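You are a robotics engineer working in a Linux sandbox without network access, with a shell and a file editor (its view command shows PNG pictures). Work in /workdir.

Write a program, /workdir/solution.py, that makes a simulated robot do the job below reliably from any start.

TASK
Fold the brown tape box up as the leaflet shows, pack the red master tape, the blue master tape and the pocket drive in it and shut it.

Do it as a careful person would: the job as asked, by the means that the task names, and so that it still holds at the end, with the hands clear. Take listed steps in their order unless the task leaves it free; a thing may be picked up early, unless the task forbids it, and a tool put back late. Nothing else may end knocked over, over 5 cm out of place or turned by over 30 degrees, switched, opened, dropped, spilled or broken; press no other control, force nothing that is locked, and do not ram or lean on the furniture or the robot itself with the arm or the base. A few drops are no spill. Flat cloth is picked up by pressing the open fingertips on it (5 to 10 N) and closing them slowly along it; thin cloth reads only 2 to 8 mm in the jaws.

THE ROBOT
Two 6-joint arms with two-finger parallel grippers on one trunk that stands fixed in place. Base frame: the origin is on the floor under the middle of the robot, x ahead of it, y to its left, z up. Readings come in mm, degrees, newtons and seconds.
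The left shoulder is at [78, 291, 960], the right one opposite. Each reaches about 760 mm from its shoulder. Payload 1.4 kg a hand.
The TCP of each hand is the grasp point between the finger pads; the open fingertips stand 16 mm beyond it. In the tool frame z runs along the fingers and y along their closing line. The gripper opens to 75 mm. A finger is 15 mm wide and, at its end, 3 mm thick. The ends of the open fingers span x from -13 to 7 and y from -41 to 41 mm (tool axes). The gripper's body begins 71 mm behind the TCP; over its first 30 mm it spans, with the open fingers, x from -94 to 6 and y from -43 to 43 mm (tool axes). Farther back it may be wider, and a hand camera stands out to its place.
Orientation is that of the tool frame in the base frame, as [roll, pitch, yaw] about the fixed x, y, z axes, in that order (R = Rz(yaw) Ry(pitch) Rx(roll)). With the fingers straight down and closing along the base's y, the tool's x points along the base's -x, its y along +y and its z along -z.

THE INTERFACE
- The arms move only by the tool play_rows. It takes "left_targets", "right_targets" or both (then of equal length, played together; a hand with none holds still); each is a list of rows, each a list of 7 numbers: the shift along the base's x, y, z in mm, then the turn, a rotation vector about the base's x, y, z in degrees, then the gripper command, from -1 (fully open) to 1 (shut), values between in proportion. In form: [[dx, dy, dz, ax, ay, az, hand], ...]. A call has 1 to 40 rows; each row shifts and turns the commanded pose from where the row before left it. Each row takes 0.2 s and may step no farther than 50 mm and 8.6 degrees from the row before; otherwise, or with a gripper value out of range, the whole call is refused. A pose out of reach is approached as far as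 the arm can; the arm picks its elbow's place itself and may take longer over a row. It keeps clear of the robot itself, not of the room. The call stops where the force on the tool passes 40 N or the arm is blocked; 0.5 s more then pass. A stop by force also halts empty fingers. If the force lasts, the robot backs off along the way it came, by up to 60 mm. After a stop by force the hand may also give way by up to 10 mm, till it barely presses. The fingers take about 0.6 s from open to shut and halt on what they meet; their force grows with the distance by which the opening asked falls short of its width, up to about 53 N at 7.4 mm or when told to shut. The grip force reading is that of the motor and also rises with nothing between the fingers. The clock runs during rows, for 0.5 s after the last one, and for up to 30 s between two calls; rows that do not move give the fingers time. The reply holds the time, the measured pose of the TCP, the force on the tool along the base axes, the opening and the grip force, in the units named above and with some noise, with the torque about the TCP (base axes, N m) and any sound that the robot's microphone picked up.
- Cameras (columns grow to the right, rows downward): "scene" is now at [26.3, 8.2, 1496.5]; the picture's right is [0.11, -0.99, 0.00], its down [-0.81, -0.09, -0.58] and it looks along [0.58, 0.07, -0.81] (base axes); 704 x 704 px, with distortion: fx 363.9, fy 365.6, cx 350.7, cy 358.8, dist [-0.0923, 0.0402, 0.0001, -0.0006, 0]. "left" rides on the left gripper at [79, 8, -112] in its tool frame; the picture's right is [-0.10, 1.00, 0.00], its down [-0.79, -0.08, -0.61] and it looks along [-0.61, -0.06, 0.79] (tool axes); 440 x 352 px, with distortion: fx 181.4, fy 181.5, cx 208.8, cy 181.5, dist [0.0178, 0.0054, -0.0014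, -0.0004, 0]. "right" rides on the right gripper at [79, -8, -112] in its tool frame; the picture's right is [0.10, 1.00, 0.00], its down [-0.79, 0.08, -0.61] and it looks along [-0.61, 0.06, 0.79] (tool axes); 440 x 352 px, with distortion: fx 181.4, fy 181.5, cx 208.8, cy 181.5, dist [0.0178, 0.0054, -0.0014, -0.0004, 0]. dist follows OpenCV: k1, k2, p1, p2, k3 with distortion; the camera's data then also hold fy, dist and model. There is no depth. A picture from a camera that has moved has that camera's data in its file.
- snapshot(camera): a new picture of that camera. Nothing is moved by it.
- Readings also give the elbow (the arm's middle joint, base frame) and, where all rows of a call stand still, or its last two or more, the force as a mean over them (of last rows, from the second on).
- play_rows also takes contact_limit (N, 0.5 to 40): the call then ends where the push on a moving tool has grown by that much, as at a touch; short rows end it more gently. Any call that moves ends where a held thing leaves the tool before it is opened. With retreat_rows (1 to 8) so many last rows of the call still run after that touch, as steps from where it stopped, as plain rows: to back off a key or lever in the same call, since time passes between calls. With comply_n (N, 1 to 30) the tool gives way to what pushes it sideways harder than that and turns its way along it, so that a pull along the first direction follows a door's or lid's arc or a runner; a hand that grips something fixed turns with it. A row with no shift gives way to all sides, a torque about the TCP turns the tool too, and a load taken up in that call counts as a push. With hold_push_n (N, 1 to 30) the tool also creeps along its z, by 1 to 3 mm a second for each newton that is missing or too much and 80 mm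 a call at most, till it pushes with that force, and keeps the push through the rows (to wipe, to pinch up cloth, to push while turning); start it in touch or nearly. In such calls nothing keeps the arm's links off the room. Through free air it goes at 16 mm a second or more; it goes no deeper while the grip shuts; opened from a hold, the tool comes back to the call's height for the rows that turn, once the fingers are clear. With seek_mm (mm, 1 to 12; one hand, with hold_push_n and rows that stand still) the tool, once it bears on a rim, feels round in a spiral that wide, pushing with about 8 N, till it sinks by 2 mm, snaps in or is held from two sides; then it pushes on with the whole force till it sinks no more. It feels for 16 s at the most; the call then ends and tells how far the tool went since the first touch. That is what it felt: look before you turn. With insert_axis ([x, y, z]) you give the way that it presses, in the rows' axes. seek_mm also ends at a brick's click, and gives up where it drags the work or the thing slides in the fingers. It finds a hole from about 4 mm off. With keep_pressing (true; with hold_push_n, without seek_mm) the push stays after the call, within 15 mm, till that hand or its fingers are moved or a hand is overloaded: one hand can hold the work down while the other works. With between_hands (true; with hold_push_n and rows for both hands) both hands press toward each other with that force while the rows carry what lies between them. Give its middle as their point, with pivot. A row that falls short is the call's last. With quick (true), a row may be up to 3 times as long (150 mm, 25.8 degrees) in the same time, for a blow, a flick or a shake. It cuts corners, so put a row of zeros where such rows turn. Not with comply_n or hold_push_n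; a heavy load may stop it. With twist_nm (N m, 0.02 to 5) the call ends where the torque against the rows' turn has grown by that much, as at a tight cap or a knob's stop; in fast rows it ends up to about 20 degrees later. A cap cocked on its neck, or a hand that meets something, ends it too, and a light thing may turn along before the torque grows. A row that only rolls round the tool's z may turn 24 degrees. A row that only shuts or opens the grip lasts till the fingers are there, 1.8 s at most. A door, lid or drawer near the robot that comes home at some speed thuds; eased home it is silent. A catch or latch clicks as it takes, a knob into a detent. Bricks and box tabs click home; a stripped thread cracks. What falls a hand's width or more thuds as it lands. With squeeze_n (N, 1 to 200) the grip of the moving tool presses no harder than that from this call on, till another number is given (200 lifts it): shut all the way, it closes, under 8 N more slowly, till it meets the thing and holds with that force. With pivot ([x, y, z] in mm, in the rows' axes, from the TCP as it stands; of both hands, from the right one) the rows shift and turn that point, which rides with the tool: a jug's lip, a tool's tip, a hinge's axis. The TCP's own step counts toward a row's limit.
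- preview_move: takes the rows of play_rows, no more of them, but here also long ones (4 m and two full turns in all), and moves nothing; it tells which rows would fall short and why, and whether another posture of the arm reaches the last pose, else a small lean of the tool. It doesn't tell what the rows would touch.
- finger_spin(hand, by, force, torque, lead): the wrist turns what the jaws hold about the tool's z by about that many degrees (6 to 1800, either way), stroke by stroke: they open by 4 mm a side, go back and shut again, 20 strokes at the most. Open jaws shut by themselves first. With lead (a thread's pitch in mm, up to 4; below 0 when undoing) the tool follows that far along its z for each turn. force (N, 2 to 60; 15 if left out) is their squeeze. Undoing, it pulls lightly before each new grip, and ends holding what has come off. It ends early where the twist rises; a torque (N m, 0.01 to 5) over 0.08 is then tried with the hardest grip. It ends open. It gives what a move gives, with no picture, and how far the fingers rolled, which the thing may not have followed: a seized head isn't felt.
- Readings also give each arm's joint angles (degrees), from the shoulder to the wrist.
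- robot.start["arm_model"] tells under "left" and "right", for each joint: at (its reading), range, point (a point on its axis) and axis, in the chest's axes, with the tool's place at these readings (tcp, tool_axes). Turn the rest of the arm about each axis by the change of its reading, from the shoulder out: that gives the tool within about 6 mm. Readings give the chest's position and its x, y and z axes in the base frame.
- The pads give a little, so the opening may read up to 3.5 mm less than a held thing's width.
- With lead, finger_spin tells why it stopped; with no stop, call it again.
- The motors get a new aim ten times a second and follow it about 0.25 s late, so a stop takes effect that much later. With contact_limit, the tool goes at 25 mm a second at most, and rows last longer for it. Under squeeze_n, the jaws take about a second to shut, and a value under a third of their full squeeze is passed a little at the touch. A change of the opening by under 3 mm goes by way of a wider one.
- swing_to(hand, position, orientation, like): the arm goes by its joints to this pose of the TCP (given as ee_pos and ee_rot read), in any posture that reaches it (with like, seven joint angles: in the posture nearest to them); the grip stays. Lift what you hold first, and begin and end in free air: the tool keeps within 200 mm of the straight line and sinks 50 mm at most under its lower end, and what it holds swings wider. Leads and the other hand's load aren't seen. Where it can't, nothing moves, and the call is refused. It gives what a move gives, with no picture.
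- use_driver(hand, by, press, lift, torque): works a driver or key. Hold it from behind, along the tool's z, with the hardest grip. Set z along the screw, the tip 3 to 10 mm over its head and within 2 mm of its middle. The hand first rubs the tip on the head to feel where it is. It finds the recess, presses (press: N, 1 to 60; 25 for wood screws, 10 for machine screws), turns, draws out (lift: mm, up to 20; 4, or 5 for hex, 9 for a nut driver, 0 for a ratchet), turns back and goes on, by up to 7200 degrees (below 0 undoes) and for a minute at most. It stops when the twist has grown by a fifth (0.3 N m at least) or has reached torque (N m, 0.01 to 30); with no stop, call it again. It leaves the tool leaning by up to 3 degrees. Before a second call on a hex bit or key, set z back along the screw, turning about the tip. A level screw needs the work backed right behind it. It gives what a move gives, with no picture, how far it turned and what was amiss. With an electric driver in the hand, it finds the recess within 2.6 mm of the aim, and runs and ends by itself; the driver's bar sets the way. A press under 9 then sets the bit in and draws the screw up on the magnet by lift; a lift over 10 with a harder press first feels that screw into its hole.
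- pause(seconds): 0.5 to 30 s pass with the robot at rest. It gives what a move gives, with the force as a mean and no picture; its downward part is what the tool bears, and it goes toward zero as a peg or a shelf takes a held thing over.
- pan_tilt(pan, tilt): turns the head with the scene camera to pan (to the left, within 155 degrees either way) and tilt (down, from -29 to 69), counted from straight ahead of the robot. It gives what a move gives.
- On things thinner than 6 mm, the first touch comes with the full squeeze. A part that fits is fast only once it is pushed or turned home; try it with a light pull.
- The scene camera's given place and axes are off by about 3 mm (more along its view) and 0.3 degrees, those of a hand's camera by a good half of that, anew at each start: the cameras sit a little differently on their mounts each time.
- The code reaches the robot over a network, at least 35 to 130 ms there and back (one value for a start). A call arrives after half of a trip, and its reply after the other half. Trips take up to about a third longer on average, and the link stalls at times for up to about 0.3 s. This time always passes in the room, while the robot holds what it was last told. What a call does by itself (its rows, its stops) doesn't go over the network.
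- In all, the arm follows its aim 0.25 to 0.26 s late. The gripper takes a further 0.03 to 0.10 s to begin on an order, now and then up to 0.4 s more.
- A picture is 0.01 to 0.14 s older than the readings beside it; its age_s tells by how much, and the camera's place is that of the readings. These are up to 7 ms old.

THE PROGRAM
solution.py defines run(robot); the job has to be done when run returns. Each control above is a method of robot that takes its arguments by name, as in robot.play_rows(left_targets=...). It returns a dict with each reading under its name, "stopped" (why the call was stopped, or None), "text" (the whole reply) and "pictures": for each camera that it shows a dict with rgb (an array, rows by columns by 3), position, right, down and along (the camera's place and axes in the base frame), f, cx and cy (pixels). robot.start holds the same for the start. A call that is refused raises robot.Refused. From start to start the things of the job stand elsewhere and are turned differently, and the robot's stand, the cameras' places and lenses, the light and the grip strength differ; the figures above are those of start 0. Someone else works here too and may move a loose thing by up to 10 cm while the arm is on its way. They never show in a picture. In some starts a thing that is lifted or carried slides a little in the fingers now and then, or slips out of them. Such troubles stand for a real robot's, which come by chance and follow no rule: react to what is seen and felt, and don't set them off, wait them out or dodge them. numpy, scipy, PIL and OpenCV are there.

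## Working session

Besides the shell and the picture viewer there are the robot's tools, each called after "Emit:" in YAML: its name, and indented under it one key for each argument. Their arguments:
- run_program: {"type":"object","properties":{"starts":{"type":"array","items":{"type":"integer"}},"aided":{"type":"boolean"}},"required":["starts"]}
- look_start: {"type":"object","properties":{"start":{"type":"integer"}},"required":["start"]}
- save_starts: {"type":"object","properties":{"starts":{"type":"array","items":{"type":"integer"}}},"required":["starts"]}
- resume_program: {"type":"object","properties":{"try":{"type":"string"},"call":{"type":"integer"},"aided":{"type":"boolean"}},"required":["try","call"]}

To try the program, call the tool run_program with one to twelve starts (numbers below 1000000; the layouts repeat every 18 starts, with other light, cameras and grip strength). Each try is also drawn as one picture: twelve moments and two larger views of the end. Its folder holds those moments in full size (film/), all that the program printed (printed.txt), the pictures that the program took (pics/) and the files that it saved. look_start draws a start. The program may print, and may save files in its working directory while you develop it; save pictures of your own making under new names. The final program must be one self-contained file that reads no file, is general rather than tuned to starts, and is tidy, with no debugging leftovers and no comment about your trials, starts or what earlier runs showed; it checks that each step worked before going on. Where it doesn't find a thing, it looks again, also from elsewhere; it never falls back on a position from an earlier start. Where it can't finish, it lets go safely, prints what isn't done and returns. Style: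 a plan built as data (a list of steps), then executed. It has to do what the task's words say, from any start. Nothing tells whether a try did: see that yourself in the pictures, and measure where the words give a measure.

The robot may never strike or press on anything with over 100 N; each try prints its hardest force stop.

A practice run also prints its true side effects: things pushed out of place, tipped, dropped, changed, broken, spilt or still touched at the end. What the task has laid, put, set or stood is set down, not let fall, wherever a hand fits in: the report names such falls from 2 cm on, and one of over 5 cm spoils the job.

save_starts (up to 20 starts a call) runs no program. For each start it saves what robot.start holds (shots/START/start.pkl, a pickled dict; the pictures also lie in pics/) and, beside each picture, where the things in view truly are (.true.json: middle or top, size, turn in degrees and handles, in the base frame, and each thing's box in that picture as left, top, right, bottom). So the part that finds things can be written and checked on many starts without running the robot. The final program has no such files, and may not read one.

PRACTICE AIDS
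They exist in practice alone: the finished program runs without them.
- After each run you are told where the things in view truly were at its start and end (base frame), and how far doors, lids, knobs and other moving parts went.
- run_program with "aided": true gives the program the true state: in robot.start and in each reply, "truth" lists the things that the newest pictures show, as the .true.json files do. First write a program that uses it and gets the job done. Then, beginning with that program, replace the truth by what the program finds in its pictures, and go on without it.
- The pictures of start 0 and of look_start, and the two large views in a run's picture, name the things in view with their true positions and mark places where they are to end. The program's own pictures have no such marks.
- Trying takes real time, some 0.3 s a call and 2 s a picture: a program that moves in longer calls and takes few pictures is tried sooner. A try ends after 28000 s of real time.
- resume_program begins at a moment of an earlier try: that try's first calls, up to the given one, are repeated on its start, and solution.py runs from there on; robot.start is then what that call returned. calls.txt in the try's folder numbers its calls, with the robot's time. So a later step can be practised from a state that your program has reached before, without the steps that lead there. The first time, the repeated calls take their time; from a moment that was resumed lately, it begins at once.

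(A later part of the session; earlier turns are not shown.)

View /workdir/pics/a.png

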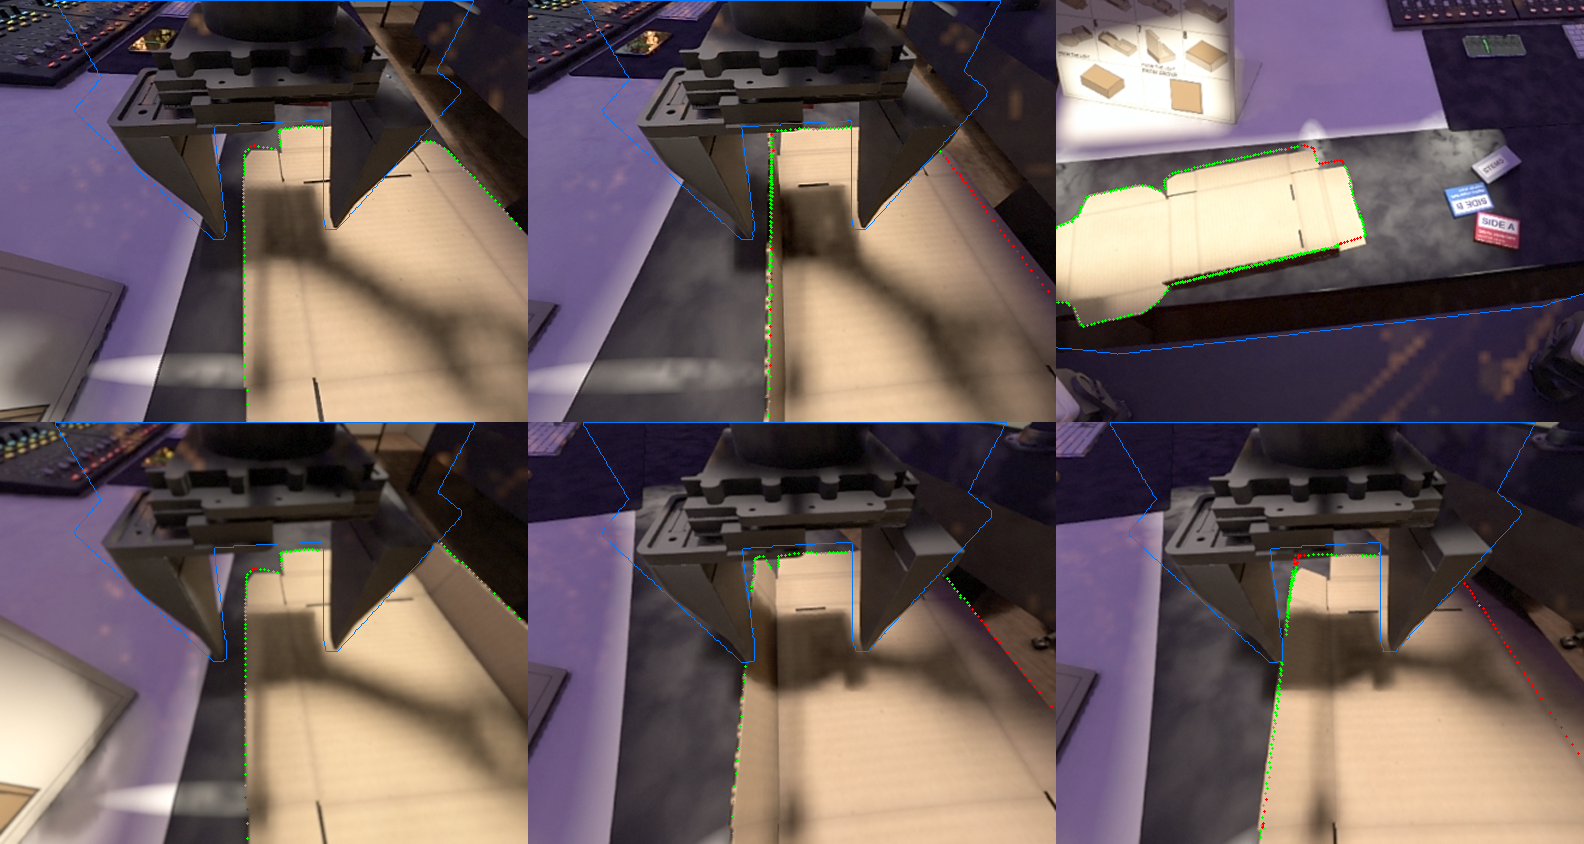

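```bash
cd /workdir; wc -l src/*.py dev/*.py; cat src/p1_core.py src/p2_rig.py
```

```text
   191 src/p1_core.py
   186 src/p2_rig.py
    72 src/p3_box.py
   388 src/p4_eyes.py
   157 src/p5_job.py
   242 src/p6_fold.py
   120 src/p7_items.py
    45 src/p8_lid.py
    50 src/p9_plan.py
    68 src/zz_dev.py
    51 dev/ba.py
    22 dev/cam.py
    40 dev/common.py
   163 dev/core.py
    17 dev/d1.py
    70 dev/dry.py
    13 dev/e1.py
    42 dev/e10.py
    29 dev/e11.py
    37 dev/e12.py
    20 dev/e2.py
    18 dev/e3.py
    17 dev/e4.py
    28 dev/e5.py
    17 dev/e6.py
    28 dev/e7.py
    25 dev/e8.py
    23 dev/e9.py
    18 dev/f1.py
    14 dev/f2.py
     6 dev/f3.py
     3 dev/f4.py
    23 dev/fitk.py
    63 dev/flatfit.py
    12 dev/hv.py
    41 dev/kin.py
    12 dev/lag.py
    32 dev/lib.py
    53 dev/lib0.py
    37 dev/lib1.py
    21 dev/model.py
     8 dev/mont.py
   258 dev/old_skills.py
    83 dev/rig0.py
    15 dev/t.py
  2878 total
import copy

import numpy as np
import cv2
from scipy.spatial.transform import Rotation
from scipy.ndimage import map_coordinates

X, Y, Z = np.eye(3)
HANDS = ("left", "right")


def vec(*values):
    return np.array(values, float)


def unit(v):
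    v = np.asarray(v, float)
    return v / (np.linalg.norm(v) + 1e-12)


def turn(rotvec):
    """Rotation matrix of a rotation vector in degrees."""
    return cv2.Rodrigues(np.radians(np.asarray(rotvec, float)))[0]


def turn_of(matrix):
    """Rotation vector, in degrees, of a rotation matrix."""
    return Rotation.from_matrix(matrix).as_rotvec(degrees=True)


def rx(a):
    return turn(X * a)


def ry(a):
    return turn(Y * a)


def rz(a):
    return turn(Z * a)


def sind(a):
    return np.sin(np.radians(a))


def cosd(a):
    return np.cos(np.radians(a))


def atan2d(y, x):
    return np.degrees(np.arctan2(y, x))


def wrap(a, period=360.0):
    return (a + period / 2) % period - period / 2


DOWN = np.diag([-1.0, 1.0, -1.0])


# ---------------------------------------------------------------- arm kinematics

SHOULDER_OUT, UPPER_ARM, FOREARM, ELBOW_BEND, WRIST = 20.0, 264.0, 252.2, 13.76, 74.0
TCP_FROM_WRIST = vec(44.0, 0, 166.3)
JOINT_LOW = vec(-100, -60, 24, -84.5, 6, -114.5)
JOINT_HIGH = vec(100, 112, 168, 84.5, 174, 114.5)


def side_of(hand):
    return 1.0 if hand == "left" else -1.0


def shoulder(hand):
    return vec(60, 300 * side_of(hand), 960)


def forward(hand, q):
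    """TCP, tool axes, and a point and the axis of each joint."""
    s = side_of(hand)
    plane = rz(-s * q[0])
    p2 = shoulder(hand) + plane @ X * SHOULDER_OUT
    along = lambda a: plane @ vec(sind(a), 0, cosd(a))
    p3 = p2 + UPPER_ARM * along(q[1])
    p4 = p3 + FOREARM * along(q[1] + q[2] - ELBOW_BEND)
    pitch = q[1] + q[2] + q[3]
    p5 = p4 + WRIST * along(pitch)
    wrist = plane @ ry(pitch)
    R = wrist @ rx(s * (90 - q[4])) @ rz(-s * q[5])
    axes = [-s * Z, plane @ Y, plane @ Y, plane @ Y, -s * wrist @ X, -s * R @ Z]
    return p5 + R @ TCP_FROM_WRIST, R, np.array([shoulder(hand), p2, p3, p4, p5, p5]), np.array(axes)


def inverse(hand, p, R):
    """Joint angles for a pose, and by how much (mm or degrees) the pose is beyond the limits."""
    s = side_of(hand)
    w = p - R @ TCP_FROM_WRIST - shoulder(hand)
    azimuth = atan2d(w[1], w[0])
    local = rz(-azimuth) @ R
    pitch = atan2d(local[0, 2], local[2, 2]) % 360
    lean = -np.degrees(np.arcsin(np.clip(local[1, 2], -1, 1)))
    roll = atan2d(local[1, 0], local[1, 1])
    r = np.hypot(w[0], w[1]) - SHOULDER_OUT - WRIST * sind(pitch)
    h = w[2] - WRIST * cosd(pitch)
    d = np.hypot(r, h)
    bend = np.degrees(np.arccos(np.clip((d * d - UPPER_ARM ** 2 - FOREARM ** 2) / (2 * UPPER_ARM * FOREARM), -1, 1)))
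    q2 = atan2d(r, h) - atan2d(FOREARM * sind(bend), UPPER_ARM + FOREARM * cosd(bend))
    q3 = bend + ELBOW_BEND
    q = vec(-s * azimuth, q2, q3, wrap(pitch - q2 - q3), 90 - s * lean, -s * roll)
    excess = max(np.max(JOINT_LOW - q), np.max(q - JOINT_HIGH)) + max(0.0, d - UPPER_ARM - FOREARM)
    return q, excess


def nearest_joints(hand, p, R, point):
    """Joint angles that put a point of the tool at p; its orientation gives way at the limits."""
    q, excess = inverse(hand, p - R @ point, R)
    if excess <= 0:
        return q
    q = np.clip(q, JOINT_LOW, JOINT_HIGH)
    for _ in range(25):
        tcp, now, at, axes = forward(hand, q)
        here = tcp + now @ point
        error = np.r_[p - here, 0.25 * turn_of(R @ now.T)]
        J = np.vstack([np.radians(np.cross(axes, here - at)).T, 0.25 * axes.T])
        free = np.ones(6, bool)
        for _ in range(3):
            step = np.linalg.solve((J * free).T @ (J * free) + 0.02 * np.eye(6), (J * free).T @ error)
            free &= ~(((q <= JOINT_LOW) & (step < 0)) | ((q >= JOINT_HIGH) & (step > 0)))
        step *= free * min(1.0, 10 / (np.abs(step).max() + 1e-9))
        q = np.clip(q + step, JOINT_LOW, JOINT_HIGH)
        if np.abs(step).max() < 0.02:
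            break
    return q


def weight_torques(hand, q):
    """Torque of the arm's own weight, in N m, about its three pitch joints."""
    tcp, R, at, axes = forward(hand, q)
    centres = np.array([(at[1] + at[2]) / 2, (at[2] + at[3]) / 2, at[4], tcp + R @ vec(-40, 0, -100)])
    weights = 9.81e-3 * vec(1.2, 0.9, 0.7, 0.9)
    outward = np.cross(axes[1], Z)
    return vec(*[weights[j:] @ ((centres[j:] - at[j + 1]) @ outward) for j in range(3)])


def bent(hand, q, errors):
    """True joint angles for read ones; errors holds six offsets and three compliances."""
    sag = np.zeros(6)
    sag[1:4] = errors[6:9] * weight_torques(hand, q)
    return q + errors[:6] + sag


def true_pose(hand, q, errors):
    tcp, R, _, _ = forward(hand, bent(hand, q, errors))
    return tcp + errors[9:12], R


def joints_for(hand, p, R, point, errors):
    """Read joint angles at which a point of the tool is truly at p."""
    q = np.clip(inverse(hand, p - R @ point, R)[0], JOINT_LOW, JOINT_HIGH)
    for _ in range(2):
        tcp, axes, _, _ = forward(hand, q)
        true_tcp, true_axes = true_pose(hand, q, errors)
        shift = true_tcp + true_axes @ point - tcp - axes @ point
        q = nearest_joints(hand, p - shift, axes @ true_axes.T @ R, point)
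    return q


class Frame:
    """An origin and axes in the base frame."""

    def __init__(self, origin, axes):
        self.origin, self.axes = np.asarray(origin, float), axes

    def at(self, x, y, z=0.0):
        return self.origin + self.axes @ vec(x, y, z)

    def local(self, points):
        return (points - self.origin) @ self.axes

    def world(self, points):
        return points @ self.axes.T + self.origin

    def seen_from(self, other):
        return Frame(other.local(self.origin), other.axes.T @ self.axes)

    def nudged(self, change):
        """Shifted and turned along its own axes."""
        return Frame(self.at(*change[:3]), self.axes @ turn(change[3:6]))

    def child(self, x, y, yaw):
        return Frame(self.at(x, y), self.axes @ rz(yaw))


# ---------------------------------------------------------------- moving the arms

TABLE = 750.0
OPEN = 75.0
TIP = vec(0, 0, 16)
COMPLIANCE = vec(0.72, 0.72, 0.72, 5.7, 5.7, 5.7)       # degrees per N m
STICTION = vec(0.22, 0.33, 0.33, 0.22, 0.28, 0.3)       # degrees that a joint trails its order
FARTHEST = 108.0                                        # mm that an order may lie beyond the hand
PARKED = {"left": vec(190, 440, 990), "right": vec(190, -440, 990)}


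class Trouble(Exception):
    """A step did not go as planned."""


class Stopped(Trouble):
    """A move ended early; the hands have let go and backed off."""


def fingertip(side, opening):
    """The inner edge of one fingertip in the tool frame; side is the sign of its y."""
    return vec(0, side * opening / 2, 16)


class Goal:
    """Where a point of the tool is to be, the opening ordered, and the forces to exert.

    The joints are soft, so a force is exerted by ordering them beyond the pose by what it bends them.
    loads lists pairs of a point of the tool and a force along the base axes.
    """

    def __init__(self, place, axes, opening, point=TIP, loads=(), pace=25.0, rows=1):
        self.place, self.axes, self.opening, self.point = np.asarray(place, float), axes, opening, point
        self.force = sum((np.asarray(f, float) for _, f in loads), np.zeros(3))
        self.torque = sum((np.cross(axes @ (at - point), f) for at, f in loads), np.zeros(3))
        self.pace, self.rows = pace, rows

    def but(self, **changes):
        other = copy.copy(self)
        other.__dict__.update(changes)
        return other

    def about(self, point):
        """The same goal, told for another point of the tool."""
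        shift = self.axes @ (point - self.point)
        return self.but(place=self.place + shift, point=point, torque=self.torque - np.cross(shift, self.force))

    def eased(self, rows=3):
        return self.but(force=np.zeros(3), torque=np.zeros(3), rows=rows)

    def toward(self, other, share):
        mixed = {name: getattr(self, name) + share * (getattr(other, name) - getattr(self, name))
                 for name in ("place", "opening", "point", "force", "torque")}
        return other.but(axes=turn(share * turn_of(other.axes @ self.axes.T)) @ self.axes, **mixed)


class Rig:
    """Moves the hands to true poses, given the errors of the arms' readings."""

    def __init__(self, robot):
        self.robot = robot
        self.reading = robot.start
        self.errors = {hand: np.zeros(12) for hand in HANDS}
        self.ordered, self.wanted, self.drift, self.goal = {}, {}, {}, {}
        for hand in HANDS:
            self.restart(hand, min(OPEN, self.width(hand)))

    def restart(self, hand, opening):
        """Takes the measured pose for the ordered one."""
        self.ordered[hand] = self.wanted[hand] = self.joints(hand)
        self.drift[hand] = np.zeros(6)
        self.goal[hand] = Goal(self.where(hand), self.pose(hand)[1], opening)

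    def joints(self, hand):
        return np.array(self.reading[hand + "_joint angles"])[[0, 1, 3, 4, 5, 6]]

    def width(self, hand):
        return self.reading[hand + "_grip_width"]

    def laden(self, hand):
        return self.goal[hand].opening < 1 and self.width(hand) > 30

    def force(self, hand):
        return np.array(self.reading[hand + "_contact_force"])

    def pose(self, hand):
        return true_pose(hand, self.joints(hand), self.errors[hand])

    def where(self, hand, point=TIP):
        tcp, axes = self.pose(hand)
        return tcp + axes @ point

    def joints_at(self, hand, goal):
        return joints_for(hand, goal.place, goal.axes, goal.point, self.errors[hand])

    def reaches(self, hand, goal, elbow=0.0):
        """Whether the arm can take a goal's pose with room left in its joints, and more of it in the elbow."""
        q = self.joints_at(hand, goal)
        return bool(np.all(q > JOINT_LOW + 1) and np.all(q < JOINT_HIGH - 1) and q[2] > JOINT_LOW[2] + elbow)

    def order_for(self, hand, goal):
        """The joint angles to order for a goal, allowing for its loads and for friction."""
        q = self.joints_at(hand, goal)
        self.drift[hand] = np.clip(self.drift[hand] + (q - self.wanted[hand]) / 0.6, -1, 1)
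        self.wanted[hand] = q
        tcp, R, at, axes = forward(hand, q)
        torques = (np.cross(axes, tcp + R @ goal.point - at) @ goal.force + axes @ goal.torque) / 1000
        beyond = np.linalg.norm(forward(hand, q + COMPLIANCE * torques)[0] - tcp)
        return np.clip(q + COMPLIANCE * torques * min(1.0, FARTHEST / (beyond + 1e-9)) + STICTION * self.drift[hand], JOINT_LOW - 0.3, JOINT_HIGH + 0.3)

    def line(self, hand, goals):
        """Goals, one a row, along straight lines through the given ones."""
        steps, last = [], self.goal[hand]
        for goal in goals:
            if np.abs(goal.point - last.point)[[0, 2]].max() > 0.1:
                last = last.about(goal.point)
            turned = np.linalg.norm(turn_of(goal.axes @ last.axes.T))
            moved = np.linalg.norm(goal.place - last.place)
            count = int(np.ceil(max(goal.rows, moved / goal.pace, turned / min(7.0, goal.pace / 2.5)) - 1e-6))
            steps += [last.toward(goal, i / count) for i in range(1, count + 1)]
            last = goal
        return steps

    def swing(self, hand, goal, height):
        """Goals that rise to a height over the table, turn the wrist the way that it can, and sink to a goal."""
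        start = self.goal[hand].eased(1).about(goal.point)
        ends = [g.but(place=vec(*g.place[:2], max(g.place[2], TABLE + height)), pace=40.0) for g in (start, goal)]
        first, last = (self.joints_at(hand, g) for g in ends)
        count = int(np.ceil(max(1, np.linalg.norm(ends[1].place - ends[0].place) / 40, np.abs(last - first)[3:].max() / 7)))
        across = [ends[0].toward(ends[1], i / count).but(
            axes=true_pose(hand, first + (last - first) * i / count, self.errors[hand])[1], pace=45.0, rows=1)
            for i in range(1, count + 1)]
        return ends[:1] * int(ends[0].place[2] > start.place[2] + 1) + across + [goal]

    def move(self, squeeze=None, **ways):
        """Takes the hands through their lists of goals, together."""
        steps = {hand: self.line(hand, goals) for hand, goals in ways.items()}
        rows = {hand: [] for hand in ways}
        for i in range(max(map(len, steps.values()))):
            orders, parts = {}, 1
            for hand in ways:
                self.goal[hand] = steps[hand][min(i, len(steps[hand]) - 1)]
                orders[hand] = self.order_for(hand, self.goal[hand])
                (a, A), (b, B) = (forward(hand, q)[:2] for q in (self.ordered[hand], orders[hand]))
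                parts = max(parts, np.linalg.norm(b - a) / 48, np.linalg.norm(turn_of(B @ A.T)) / 8.3)
            for hand in ways:
                poses = [forward(hand, q)[:2] for q in np.linspace(self.ordered[hand], orders[hand], int(np.ceil(parts)) + 1)]
                grip = float(np.clip(1 - 2 * self.goal[hand].opening / OPEN, -1, 1))
                rows[hand] += [[*map(float, b - a), *map(float, turn_of(B @ A.T)), grip]
                               for (a, A), (b, B) in zip(poses, poses[1:])]
                self.ordered[hand] = orders[hand]
        options = {} if squeeze is None else {"squeeze_n": squeeze}
        for i in range(0, max(map(len, rows.values())), 40):
            self.reading = self.robot.play_rows(**{hand + "_targets": r[i:i + 40] for hand, r in rows.items()}, **options)
            reasons = [str(why) for key, why in self.reading.items() if why and (key == "stopped" or "reach" in key)]
            if reasons:
                self.back_off()
                raise Stopped("a move was stopped: " + reasons[0])

    def back_off(self):
        """After a stop the ordered poses are unknown: lets go, lifts the hands clear and measures where they hang."""
        for hand in HANDS:
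            low = self.where(hand)[2] < TABLE + 120
            opening = min(OPEN, self.width(hand) + 14) if low else self.goal[hand].opening
            grip = float(1 - 2 * opening / OPEN)
            away = 5.0 if self.where(hand)[0] < 300 else 0.0
            rows = [[0, 0, 0, 0, 0, 0, grip]] * 2 + [[away, 0, 13, 0, 0, 0, grip]] * (5 if low else 1) + [[0, 0, 0, 0, 0, 0, grip]] * 2
            before = self.joints(hand)
            self.reading = self.robot.play_rows(**{hand + "_targets": rows})
            self.restart(hand, opening)
            self.drift[hand] = np.clip((self.joints(hand) - before) / 0.6, -1, 1)
            self.ordered[hand] = self.ordered[hand] + STICTION * self.drift[hand]

    def go(self, hand, *goals, squeeze=None):
        self.move(squeeze, **{hand: goals})

    def travel(self, height=90.0, **goals):
        self.move(200, **{hand: self.swing(hand, goal, height) for hand, goal in goals.items()})

    def wait(self, seconds):
        self.reading = self.robot.pause(seconds=seconds)

    def park(self, *hands):
        self.travel(130.0, **{hand: Goal(PARKED[hand], DOWN, OPEN) for hand in hands})
```

```bash
cd /workdir; cat src/p3_box.py src/p4_eyes.py
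```

```text
# ---------------------------------------------------------------- the box

CARD = 3.0


def mirrored(half):
    return half + [(-x, y) for x, y in half[::-1]]


def box_panels():
    """For each panel of the flat blank: its parent, a point and the axis of its crease, and its outline.

    The box's x runs across it, away from the robot; its y runs from the front wall to the lid.
    """
    panels = {}

    def add(name, parent, pivot, axis, outline):
        panels[name] = (parent, vec(*pivot, 0), vec(*axis, 0), np.array([(x, y, 0.0) for x, y in outline]))

    add("base", None, (0, 0), (1, 0), mirrored([(91.5, -97), (91.5, 96)]))
    add("front wall", "base", (0, -97), (-1, 0), mirrored([(93, -148), (93, -97)]))
    add("wall top", "front wall", (0, -148), (-1, 0), mirrored([(90, -154.5), (90, -148)]))
    add("inner wall", "wall top", (0, -154.5), (-1, 0),
        mirrored([(32, -204.5), (33, -207.5), (67, -207.5), (68, -204.5), (87, -204.5), (89.5, -154.5)]))
    add("back wall", "base", (0, 96), (1, 0), mirrored([(92, 96), (92, 147)]))
    add("lid", "back wall", (0, 147), (1, 0), mirrored([(87.5, 147), (87.5, 331)]))
    add("flap", "lid", (0, 331), (1, 0), mirrored([(82, 331), (71, 371)]))
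    for s, name in ((1, "far"), (-1, "near")):
        def sided(outline):
            return [(s * x, y) for x, y in outline][::s]
        add(name + " side", "base", (s * 91.5, 0), (0, -s), sided([(91.5, -93.5), (143, -93.5), (143, 93), (91.5, 93)]))
        add(name + " front ear", name + " side", (0, -93.5), (-1, 0),
            sided([(94.5, -154), (131.5, -154), (141.5, -134), (141.5, -93.5), (94.5, -93.5)]))
        add(name + " back ear", name + " side", (0, 93), (1, 0),
            sided([(94.5, 93), (141.1, 93), (141.1, 131.5), (131.3, 151), (94.5, 151)]))
        add(name + " wing", "lid", (s * 86.5, 0), (0, -s),
            sided([(86.5, 151), (104, 160), (119, 178), (130, 199), (130, 306), (86.5, 323)]))
    return panels


PANELS = box_panels()
CREASES = [name for name in PANELS if name != "base"]


def placed_panels(angles):
    """The frame of each panel's middle plane in the box's frame, for the angles of the creases."""
    frames = {"base": Frame(Z * CARD / 2, np.eye(3))}
    for name, angle in zip(CREASES, angles):
        parent, pivot, axis, _ = PANELS[name]
        bend, above = turn(axis * angle), frames[parent]
        frames[name] = Frame(above.origin + above.axes @ (pivot - bend @ pivot), above.axes @ bend)
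    return frames


def rim_points(outline, step=6.0):
    """Points along an outline, with its direction at each."""
    points, directions = [], []
    for a, b in zip(outline, np.roll(outline, -1, 0)):
        length = np.linalg.norm(b - a)
        count = int(length / step)
        points += [a + (b - a) * (i + 0.5) / count for i in range(count)]
        directions += [(b - a) / length] * count
    return np.array(points), np.array(directions)


RIMS = {name: rim_points(panel[3]) for name, panel in PANELS.items()}


def on_table(pose):
    return Frame(vec(*pose[:2], TABLE), rz(pose[2]))


# ---------------------------------------------------------------- seeing

def gripper_parts(opening, laden):
    """Corners, in the tool frame, of convex pieces that cover a gripper and what it holds."""
    parts = [[(x, y, z) for x in (-94, 8) for y in (-49, 49) for z in (-69, -108)],
             [(x, y, z) for x in (-78, -10) for y in (-34, 34) for z in (-100, -160)]]
    if laden:
        parts.append([(x, y, z) for x in (-58, 58) for y in (-32, 32) for z in (4, 25)])
    for s in (1, -1):
        levels = ((-6, 3, 4, 17), (-27, 4, 10, -10), (-78, 7, 26, -75))
        parts.append([(x, s * (opening / 2 + y), z) for low, high, thick, z in levels for x in (low, high) for y in (-1, thick)])
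    return [np.array(part, float) for part in parts]


CUBE = np.array([(x, y, z) for x in (-1, 1) for y in (-1, 1) for z in (-1, 1)], float)


class View:
    """A picture, with the arms' readings at its time."""

    def __init__(self, camera, picture, rig):
        self.camera, self.picture = camera, picture
        self.rgb = picture["rgb"].astype(np.float32)
        self.joints = {hand: rig.joints(hand) for hand in HANDS}
        self.openings = {hand: rig.width(hand) for hand in HANDS}
        self.laden = {hand: rig.laden(hand) for hand in HANDS}
        u, _, vt = np.linalg.svd(np.stack([picture[name] for name in ("right", "down", "along")], 1))
        self.given = Frame(picture["position"], u @ vt)
        self.brown = cv2.GaussianBlur(self.rgb[..., 0] - 0.55 * self.rgb[..., 2], (0, 0), 0.7)
        self.light = cv2.GaussianBlur(self.rgb[..., 0], (0, 0), 2.0) + 25

    def pixels(self, points):
        """Where points, given in the camera's frame, show."""
        p = self.picture
        depth = np.maximum(points[..., 2], 8.0)
        x, y = points[..., 0] / depth, points[..., 1] / depth
        k1, k2, p1, p2, _ = p["dist"]
        r = np.minimum(x * x + y * y, 2.5)
        scale = 1 + k1 * r + k2 * r * r
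        return np.stack([p["f"] * (x * scale + 2 * p1 * x * y + p2 * (r + 2 * x * x)) + p["cx"],
                         p["fy"] * (y * scale + p1 * (r + 2 * y * y) + 2 * p2 * x * y) + p["cy"]], -1)

    def blank_mask(self):
        return np.zeros(self.rgb.shape[:2], np.uint8)

    def paint(self, mask, points):
        """Fills the convex hull of points, given in the camera's frame."""
        points = points[points[:, 2] > 8]
        if len(points) > 2:
            hull = cv2.convexHull(np.round(np.clip(self.pixels(points), -4000, 4000) * 4).astype(np.int32))
            cv2.fillConvexPoly(mask, hull, 1, shift=2)


def sample(image, pixels, order=1, outside=0.0):
    return map_coordinates(image, [pixels[..., 1], pixels[..., 0]], order=order, cval=outside)


class Outline:
    """Points on the box's silhouette in a view, for a camera pose in the box's frame and the creases' angles."""

    def __init__(self, view, camera, angles, hidden):
        self.view, frames, covered = view, placed_panels(angles), view.blank_mask()
        found = []
        for index, (name, frame) in enumerate(frames.items()):
            points, directions = RIMS[name]
            seen = frame.seen_from(camera)
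            body = np.vstack([points, PANELS[name][3][np.abs(PANELS[name][3][:, 1] + 207.5) > 0.1]])
            view.paint(covered, seen.world(np.vstack([body + Z * CARD / 2, body - Z * CARD / 2])))
            middle = view.pixels(seen.world(points))
            along = view.pixels(seen.world(points + directions)) - middle
            scale = np.linalg.norm(along, axis=1) + 1e-9
            normal = along[:, ::-1] * vec(1, -1) / scale[:, None] * np.sign(seen.origin @ seen.axes[:, 2])
            outward = np.sign(((view.pixels(seen.world(points + Z)) - middle) * normal).sum(1))
            face = np.where(outward * frame.axes[2, 2] < -0.7, -outward, outward)
            usable = (seen.world(points)[:, 2] > 40) & (scale > 0.1)
            found.append(np.column_stack([np.full(len(points), index), points + np.outer(face, Z) * CARD / 2, normal,
                                          np.minimum(1.0, 1.5 * scale), directions])[usable])
        found = np.vstack(found)
        self.panel, self.points, self.normals, self.weights = found[:, 0].astype(int), found[:, 1:4], found[:, 4:6], found[:, 6]
        self.directions = found[:, 7:]
        pixels = self.pixels(camera, angles)
        keep = np.ones(len(pixels), bool)
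        for reach in (3.0, 5.0):
            keep &= sample(covered, pixels + reach * self.normals, 0) == 0
        for reach in (-3.0, 3.0):
            keep &= sample(hidden, pixels + reach * self.normals, 0, 1) == 0
        for name in ("panel", "points", "normals", "weights", "directions"):
            setattr(self, name, getattr(self, name)[keep])
        self.at, self.hidden = pixels[keep], hidden

    def in_box(self, angles, vectors, are_points=1):
        frames = list(placed_panels(angles).values())
        axes, origins = np.array([f.axes for f in frames]), np.array([f.origin for f in frames])
        return np.einsum("nij,nj->ni", axes[self.panel], vectors) + are_points * origins[self.panel]

    def pixels(self, camera, angles):
        return self.view.pixels(camera.local(self.in_box(angles, self.points)))

    def profiles(self, reach):
        """How sharply card ends, from 0 to 1, at each half pixel along each point's normal."""
        offsets = np.arange(-reach - 1, reach + 1.1, 0.5)
        pixels = self.at[:, None] + self.normals[:, None] * offsets[:, None]
        brown = sample(self.view.brown, pixels)
        clear = sample(self.hidden, pixels, 0, 1) == 0
        drop = (brown[:, :-4] - brown[:, 4:]) * clear[:, :-4] * clear[:, 4:]
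        return offsets[2:-2], drop, np.tanh(np.maximum(drop, 0) / (0.16 * sample(self.view.light, pixels[:, 2:-2], outside=25)))

    def edges(self, reach):
        """For each point, how far along its normal the nearest edge lies, and how much that counts."""
        offsets, drop, sharp = self.profiles(reach + 1)
        peak = np.clip((np.maximum(drop, 0) * np.exp(-0.5 * (offsets / reach) ** 2)).argmax(1), 1, len(offsets) - 2)
        before, best, after = (drop[np.arange(len(peak)), peak + k] for k in (-1, 0, 1))
        between = np.clip(0.5 * (before - after) / np.minimum(before - 2 * best + after, -1e-6), -1, 1)
        return offsets[peak] + 0.5 * between, self.weights * sharp[np.arange(len(peak)), peak] ** 2

    def crosswise(self, angles):
        """For each point, how much its edge runs across the box rather than along it."""
        return np.clip(2 - 2 * self.in_box(angles, self.directions, 0)[:, 1] ** 2, 0, 1)

    def support(self, reach=1.5):
        """For each point, how well the picture shows an edge there."""
        return self.profiles(reach)[2].max(1) if len(self.at) else np.zeros(0)


ITEMS = {"pocket drive": (96.0, 50.0), "red tape": (80.0, 58.0), "blue tape": (80.0, 58.0)}
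THICK = 16.0
MAT_DEPTH = 320.0

POSE, ANGLES = slice(0, 3), slice(3, 17)
ARM = {"left": slice(17, 29), "right": slice(29, 41)}
MOUNT = {"left": slice(41, 47), "right": slice(47, 53), "scene": slice(53, 59)}
STATES, UNKNOWNS = 59, 21
ARM_SPREAD = vec(1.0, 1.0, 1.2, 2.5, 2.0, 2.0, 0.08, 0.15, 0.4, 14, 10, 8)


class Eyes:
    """A Kalman filter over the box's pose, its creases, and the errors of the arms and cameras."""

    def __init__(self, rig):
        self.rig, self.state, spread = rig, np.zeros(STATES), np.full(STATES, 0.02)
        for hand in HANDS:
            self.state[ARM[hand]][6:9] = 0.03, 0.25, 0.5
            spread[ARM[hand]] = ARM_SPREAD
            spread[MOUNT[hand]] = 1.3, 1.3, 1.8, 0.17, 0.17, 0.17
            rig.errors[hand] = self.state[ARM[hand]]
        spread[MOUNT["scene"]] = 2.5, 2.5, 3.5, 0.25, 0.25, 0.25
        self.covariance = np.diag(spread ** 2)
        self.random = np.random.default_rng(0)

    @property
    def pose(self):
        return self.state[POSE].copy()

    @property
    def box(self):
        return on_table(self.pose)

    def angle(self, crease):
        return self.state[ANGLES][CREASES.index(crease)]

    def expect(self, index, value, spread):
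        self.state[index] = value
        self.covariance[index, :] = self.covariance[:, index] = 0
        self.covariance[index, index] = spread ** 2

    def folded(self, crease, angle, spread=3.0):
        self.expect(ANGLES.start + CREASES.index(crease), angle, spread)

    def moved(self, pose=None, spread=4.0):
        """The box was touched, or put at a pose."""
        if pose is not None:
            self.state[POSE] = pose
        self.covariance[POSE, POSE] += np.diag(vec(spread, spread, spread / 3) ** 2)

    def doubt(self, amount):
        """Lets the box's pose, its folded creases and the arms' errors drift by some share of their usual range."""
        self.moved(spread=12 * amount)
        self.covariance[ANGLES, ANGLES] += np.diag((np.abs(self.state[ANGLES]) > 2) * (7 * amount) ** 2)
        for hand in HANDS:
            self.covariance[ARM[hand], ARM[hand]] += np.diag((0.4 * amount * ARM_SPREAD) ** 2)

    def take(self, camera):
        self.rig.wait(0.5)
        return View(camera, self.rig.robot.snapshot(camera=camera)["pictures"][camera], self.rig)

    def camera(self, view, state=None):
        """Where a view's camera truly is."""
        state = self.state if state is None else state
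        frame = view.given
        if view.camera in HANDS:
            q = view.joints[view.camera]
            read, true = Frame(*forward(view.camera, q)[:2]), Frame(*true_pose(view.camera, q, state[ARM[view.camera]]))
            mount = frame.seen_from(read)
            frame = Frame(true.at(*mount.origin), true.axes @ mount.axes)
        return frame.nudged(state[MOUNT[view.camera]])

    def hidden(self, view):
        """The part of a view that the robot itself covers."""
        mask, camera = view.blank_mask(), self.camera(view)
        if view.camera == "scene":
            view.paint(mask, camera.local(np.array([(x, y, 960) for x in (-40, 130) for y in np.linspace(-360, 360, 7)])))
        for hand in HANDS:
            errors = self.state[ARM[hand]]
            tcp, axes, joints, _ = forward(hand, bent(hand, view.joints[hand], errors))
            tool = Frame(tcp + errors[9:12], axes).seen_from(camera)
            parts = gripper_parts(view.openings[hand], view.laden[hand])
            if hand != view.camera:
                parts.append(np.vstack([vec(85, 0, -118) + 28 * CUBE, vec(-10, 0, -135) + 14 * CUBE]))
                for a, b, radius in zip(joints[1:4], joints[2:5], (48, 42, 42)):
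                    ends = camera.local(np.array([a, b]) + errors[9:12])
                    view.paint(mask, np.vstack([end + radius * CUBE for end in np.linspace(*ends, 4)]))
            for part in parts:
                view.paint(mask, tool.world(part))
        return cv2.dilate(mask, np.ones((5, 5), np.uint8))

    def outline(self, view, angles=None):
        return Outline(view, self.camera(view).seen_from(self.box), self.state[ANGLES] if angles is None else angles,
                       self.hidden(view))

    def fit(self, view, crease=None, candidates=(None,)):
        """Fits the box's silhouette to a view, trying a crease at several angles; says whether the box was found."""
        hidden, trials = self.hidden(view), []
        for candidate in candidates:
            if crease:
                self.folded(crease, candidate, 7.0)
            trials.append(self.trial(view, hidden))
        _, state, covariance = max(trials, key=lambda trial: trial[0])
        if state is None:
            return False
        self.state[:], self.covariance = state, covariance
        return True

    def trial(self, view, hidden):
        """The score of the best silhouette near the expected one, and the filter's state and covariance with it."""
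        failure = -np.inf, None, None
        seen = lambda state: self.camera(view, state).seen_from(on_table(state[POSE]))
        camera, angles = seen(self.state), self.state[ANGLES].copy()
        # The unknowns: a nudge of the camera, changes of the angles, and how far blur shifts all edges.
        link = np.zeros((UNKNOWNS, STATES))
        for i, step in enumerate(0.01 * np.eye(STATES)):
            other = seen(self.state + step).seen_from(camera)
            link[:6, i] = np.r_[other.origin, turn_of(other.axes)] / 0.01
        link[6:-1, ANGLES] = np.eye(len(CREASES))
        jitter = vec(0.6, 0.6, 0.6, 0.25, 0.25, 0.25) * (0.25 if view.camera == "scene" else 1.0)
        prior = link @ self.covariance @ link.T + np.diag(np.r_[jitter, np.zeros(len(CREASES)), 0.4] ** 2)
        firmness, change = np.linalg.inv(prior), np.zeros(UNKNOWNS)
        for reach in (None, 6.0, 4.0, 2.5, 2.0):
            outline = Outline(view, camera.nudged(change), angles + change[6:-1], hidden)
            if len(outline.at) < 25:
                return failure
            shift = lambda c: ((outline.pixels(camera.nudged(c), angles + c[6:-1]) - outline.at) * outline.normals).sum(1) + c[-1]
            slopes = np.stack([(shift(change + 0.05 * e) - change[-1]) / 0.05 for e in np.eye(UNKNOWNS)], 1)
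            if reach is None:
                change = self.search(outline, slopes, prior)
                continue
            edge, trust = outline.edges(reach)
            step = np.zeros(UNKNOWNS)
            for _ in range(6):
                weights = 0.6 * trust / (1 + ((edge - change[-1] - slopes @ step) / (0.35 * reach)) ** 2) ** 2
                information = slopes.T @ (slopes * weights[:, None]) + firmness
                step = np.linalg.solve(information, slopes.T @ (weights * (edge - change[-1])) - firmness @ change)
            change = change + step
        support, surprise = outline.support(), change @ firmness @ change
        crosswise = outline.crosswise(angles + change[6:-1])
        shares = [(share @ support + 2) / (share.sum() + 2) for share in outline.weights * np.array([crosswise, 1 - crosswise])]
        self.last = shares, surprise, len(support)  # DEV
        if min(shares) < 0.45 or np.mean(shares) < 0.55 or surprise > 80:
            return failure
        gain = self.covariance @ link.T @ firmness
        return (outline.weights @ (support - 0.45) - 0.1 * surprise, self.state + gain @ change,
                self.covariance - gain @ (prior - np.linalg.inv(information)) @ gain.T)

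    def search(self, outline, slopes, prior):
        """The change, among those that the prior allows, that lays the most points on edges."""
        reach = float(np.clip(np.ceil(3 * np.sqrt(np.einsum("ij,jk,ik->i", slopes, prior, slopes)).max()), 4, 45))
        offsets, _, sharp = outline.profiles(reach)
        root, middle, spread = np.linalg.cholesky(prior), np.zeros(UNKNOWNS), 1.3 * np.eye(UNKNOWNS)
        for blur in np.geomspace(reach / 6, 0.8, 7):
            soft = cv2.GaussianBlur(cv2.dilate(sharp, np.ones((1, 2 * int(blur) + 1))), (0, 1), 2 * blur) * outline.weights[:, None]
            trials = middle + self.random.normal(size=(1200, UNKNOWNS)) @ spread.T
            index = np.clip(np.round((trials @ (slopes @ root).T - offsets[0]) * 2), 0, len(offsets) - 1).astype(int)
            scores = soft[np.arange(len(soft)), index].sum(1) - 0.3 * (trials ** 2).sum(1)
            best = trials[np.argsort(-scores)[:60]]
            middle, spread = best.mean(0), np.linalg.cholesky(1.3 * np.cov(best.T) + 1e-4 * np.eye(UNKNOWNS))
        return root @ middle

    def overhead(self, view, image, frame, count, pitch, height):
        """An image of a view, redrawn as from above at a height, count cells to each side of a frame's origin."""
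        line = pitch * np.arange(-count, count + 1, dtype=np.float32)
        plane = frame.seen_from(self.camera(view))
        origin, axes = plane.at(0, 0, height).astype(np.float32), plane.axes.astype(np.float32)
        pixels = view.pixels(origin + line[:, None, None] * axes[:, 0] + line[:, None] * axes[:, 1]).astype(np.float32)
        return cv2.remap(image, pixels, None, cv2.INTER_LINEAR)

    def match(self, view, names, centre, reach, pitch, yaws):
        """For each named item, the score and the pose of its best match near a centre."""
        image = np.dstack([np.log(view.rgb + 20), 1 - self.hidden(view)]).astype(np.float32)
        cells, margin = int(reach / pitch), int(64 / pitch)
        line, best = pitch * np.arange(-cells - margin, cells + margin + 1), {name: (-np.inf, None) for name in names}
        size = lambda length: 2 * int(length / pitch / 2) + 1
        step = max(1, int(round((2.5 if view.camera == "scene" else 1.5) / pitch)))

        def at(plane, x, y):
            i, j = (margin + int(round(d / pitch)) for d in (x, y))
            return plane[i:i + 2 * cells + 1, j:j + 2 * cells + 1]
        for yaw in yaws:
            frame = on_table((*centre, yaw))
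            eye = frame.local(self.camera(view).origin)
            foot, top = (self.overhead(view, image, frame, cells + margin, pitch, height) for height in (0, THICK))
            edges = {}
            for axis in (0, 1):
                sharp = []
                for plane in (foot, top):
                    smooth = cv2.blur(plane, (size(20), 1) if axis == 0 else (1, size(20)))
                    ahead, behind = np.roll(smooth, step, axis), np.roll(smooth, -step, axis)
                    change = cv2.transform(cv2.absdiff(ahead, behind), np.array([[1, 1, 1, 0]], np.float32))
                    sharp.append(np.where(ahead[..., 3] + behind[..., 3] > 1.9, change / (change + 0.25), 0.3))
                for sign in (1, -1):
                    faces_eye = np.expand_dims(sign * (eye[axis] - line) > 0, 1 - axis)
                    edges[axis, sign] = np.where(faces_eye, *sharp)
            patch = cv2.blur(top, (size(12), size(50)))
            label, body = at(patch, 0, 14), at(patch, 0, -14)
            lighter = (label[..., :3].sum(-1) > body[..., :3].sum(-1))[..., None]
            label, body = np.where(lighter, label, body), np.where(lighter, body, label)
            tint = body[..., 0] - body[..., 1] - label[..., 0] + label[..., 1]
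            strip = cv2.blur(top[..., 1], (size(4), size(32)))
            lettering = np.minimum(at(strip, 0, 10), at(strip, 0, -10)) - at(strip, 0, 0)
            colours = {"pocket drive": np.minimum(0.03 + 2 * lettering, label[..., 2] - np.log(72)),
                       "red tape": np.minimum(tint, body[..., 0] - body[..., 1] - 0.2),
                       "blue tape": np.minimum(0.1 - tint, body[..., 2] - body[..., 0] - 0.2)}
            x, y = (line[margin:-margin] + (frame.origin @ frame.axes)[axis] for axis in (0, 1))
            unlikely = np.maximum(0.8 - np.minimum(label[..., 3], body[..., 3]), 0) + np.maximum(np.hypot(x[:, None], y) - 780, 0) / 300
            for name in names:
                sides = []
                for (axis, sign), edge in edges.items():
                    out, along = ITEMS[name][axis] / 2, ITEMS[name][1 - axis] / 2 - 12
                    spots = np.linspace(-along, along, 2 + 2 * axis)
                    sides.append(sum(at(edge, *(sign * out, spot)[::1 - 2 * axis]) - 0.5 * at(edge, *(sign * (out + 10), spot)[::1 - 2 * axis])
                                     for spot in spots) / len(spots))
                score = (sum(sides) / 4 + np.minimum.reduce(sides)) / 2 + 2 * np.minimum(colours[name] - 0.15, 0) - unlikely
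                if score.max() > best[name][0]:
                    cell = np.array(np.unravel_index(score.argmax(), score.shape))
                    best[name] = float(score.max()), vec(*frame.at(*(pitch * (cell - cells)))[:2], yaw)
        return best

    def refine(self, view, name, pose, reach=16.0):
        """The score and the pose of an item's best match near a place."""
        _, pose = self.match(view, [name], pose[:2], reach, 1.5, np.arange(0, 180, 3.0))[name]
        return self.match(view, [name], pose[:2], 5.0, 1.0, pose[2] + np.arange(-3, 3.1, 1.0))[name]

    def locate(self, view):
        """Searches the whole desk for the box, as it is now folded."""
        middle, cells, pitch, margin = vec(440, 130), 75, 4.0, 110
        image = self.overhead(view, np.dstack([view.brown, view.light, 1 - self.hidden(view)]), on_table((*middle, 0)),
                              cells + margin, pitch, CARD)
        brown, clear = cv2.GaussianBlur(image[..., 0], (0, 0), 1.0), cv2.erode(image[..., 2], np.ones((5, 5)))
        slope = np.stack(np.gradient(brown), -1) * (clear / (0.05 * image[..., 1] + 1e-3))[..., None]
        ways = [np.tanh(-slope @ vec(cosd(a), sind(a))).astype(np.float32) for a in range(0, 360, 15)]
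        camera, best = self.camera(view), (-np.inf, None)
        rows = columns = 2 * cells + 1
        for yaw in np.arange(-60, 61, 2.0):
            box = on_table((*middle, yaw))
            outline = Outline(view, camera.seen_from(box), self.state[ANGLES], view.blank_mask())
            rays = box.world(outline.in_box(self.state[ANGLES], outline.points)) - camera.origin
            spots = camera.origin + rays * (TABLE + CARD - camera.origin[2]) / rays[:, 2:]
            planes = np.cross(camera.axes[:, :2] @ (outline.normals[:, ::-1] * vec(-1, 1)).T, rays.T, axis=0).T
            score = np.zeros((rows, columns), np.float32)
            for (i, j), plane in zip(np.round((spots - box.origin)[:, :2] / pitch).astype(int) + margin, planes):
                score += ways[int(round(atan2d(plane[1], plane[0]) / 15)) % 24][i:i + rows, j:j + columns]
            if score.max() / len(spots) > best[0]:
                cell = np.array(np.unravel_index(score.argmax(), score.shape))
                best = score.max() / len(spots), (*(middle + pitch * (cell - cells)), yaw)
        if np.any(np.abs(best[1] - self.pose) > (10, 10, 4)):
            for index, (value, spread) in enumerate(zip(best[1], (8.0, 8.0, 3.0))):
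                self.expect(index, value, spread)
        return self.fit(view)

    def desk_edge(self, view):
        """The x of the desk's near edge, from the two long edges of the mat that lies along it."""
        middle, cells, pitch = 440.0, 160, 2.5
        image = self.overhead(view, np.dstack([np.log(view.rgb[..., 2] + 20), 1 - self.hidden(view)]),
                              on_table((middle, -150, 0)), cells, pitch, 0)
        rise = (np.tanh(2 * (image[4:, :, 0] - image[:-4, :, 0])) * (image[4:, :, 1] * image[:-4, :, 1] > 0.9)).sum(1)
        depth = int(MAT_DEPTH / pitch)
        both = rise[depth:] + 0.5 * cv2.dilate(rise, np.ones((7, 1))).ravel()[:-depth]
        return middle + pitch * (both.argmax() + 2 - cells)
```

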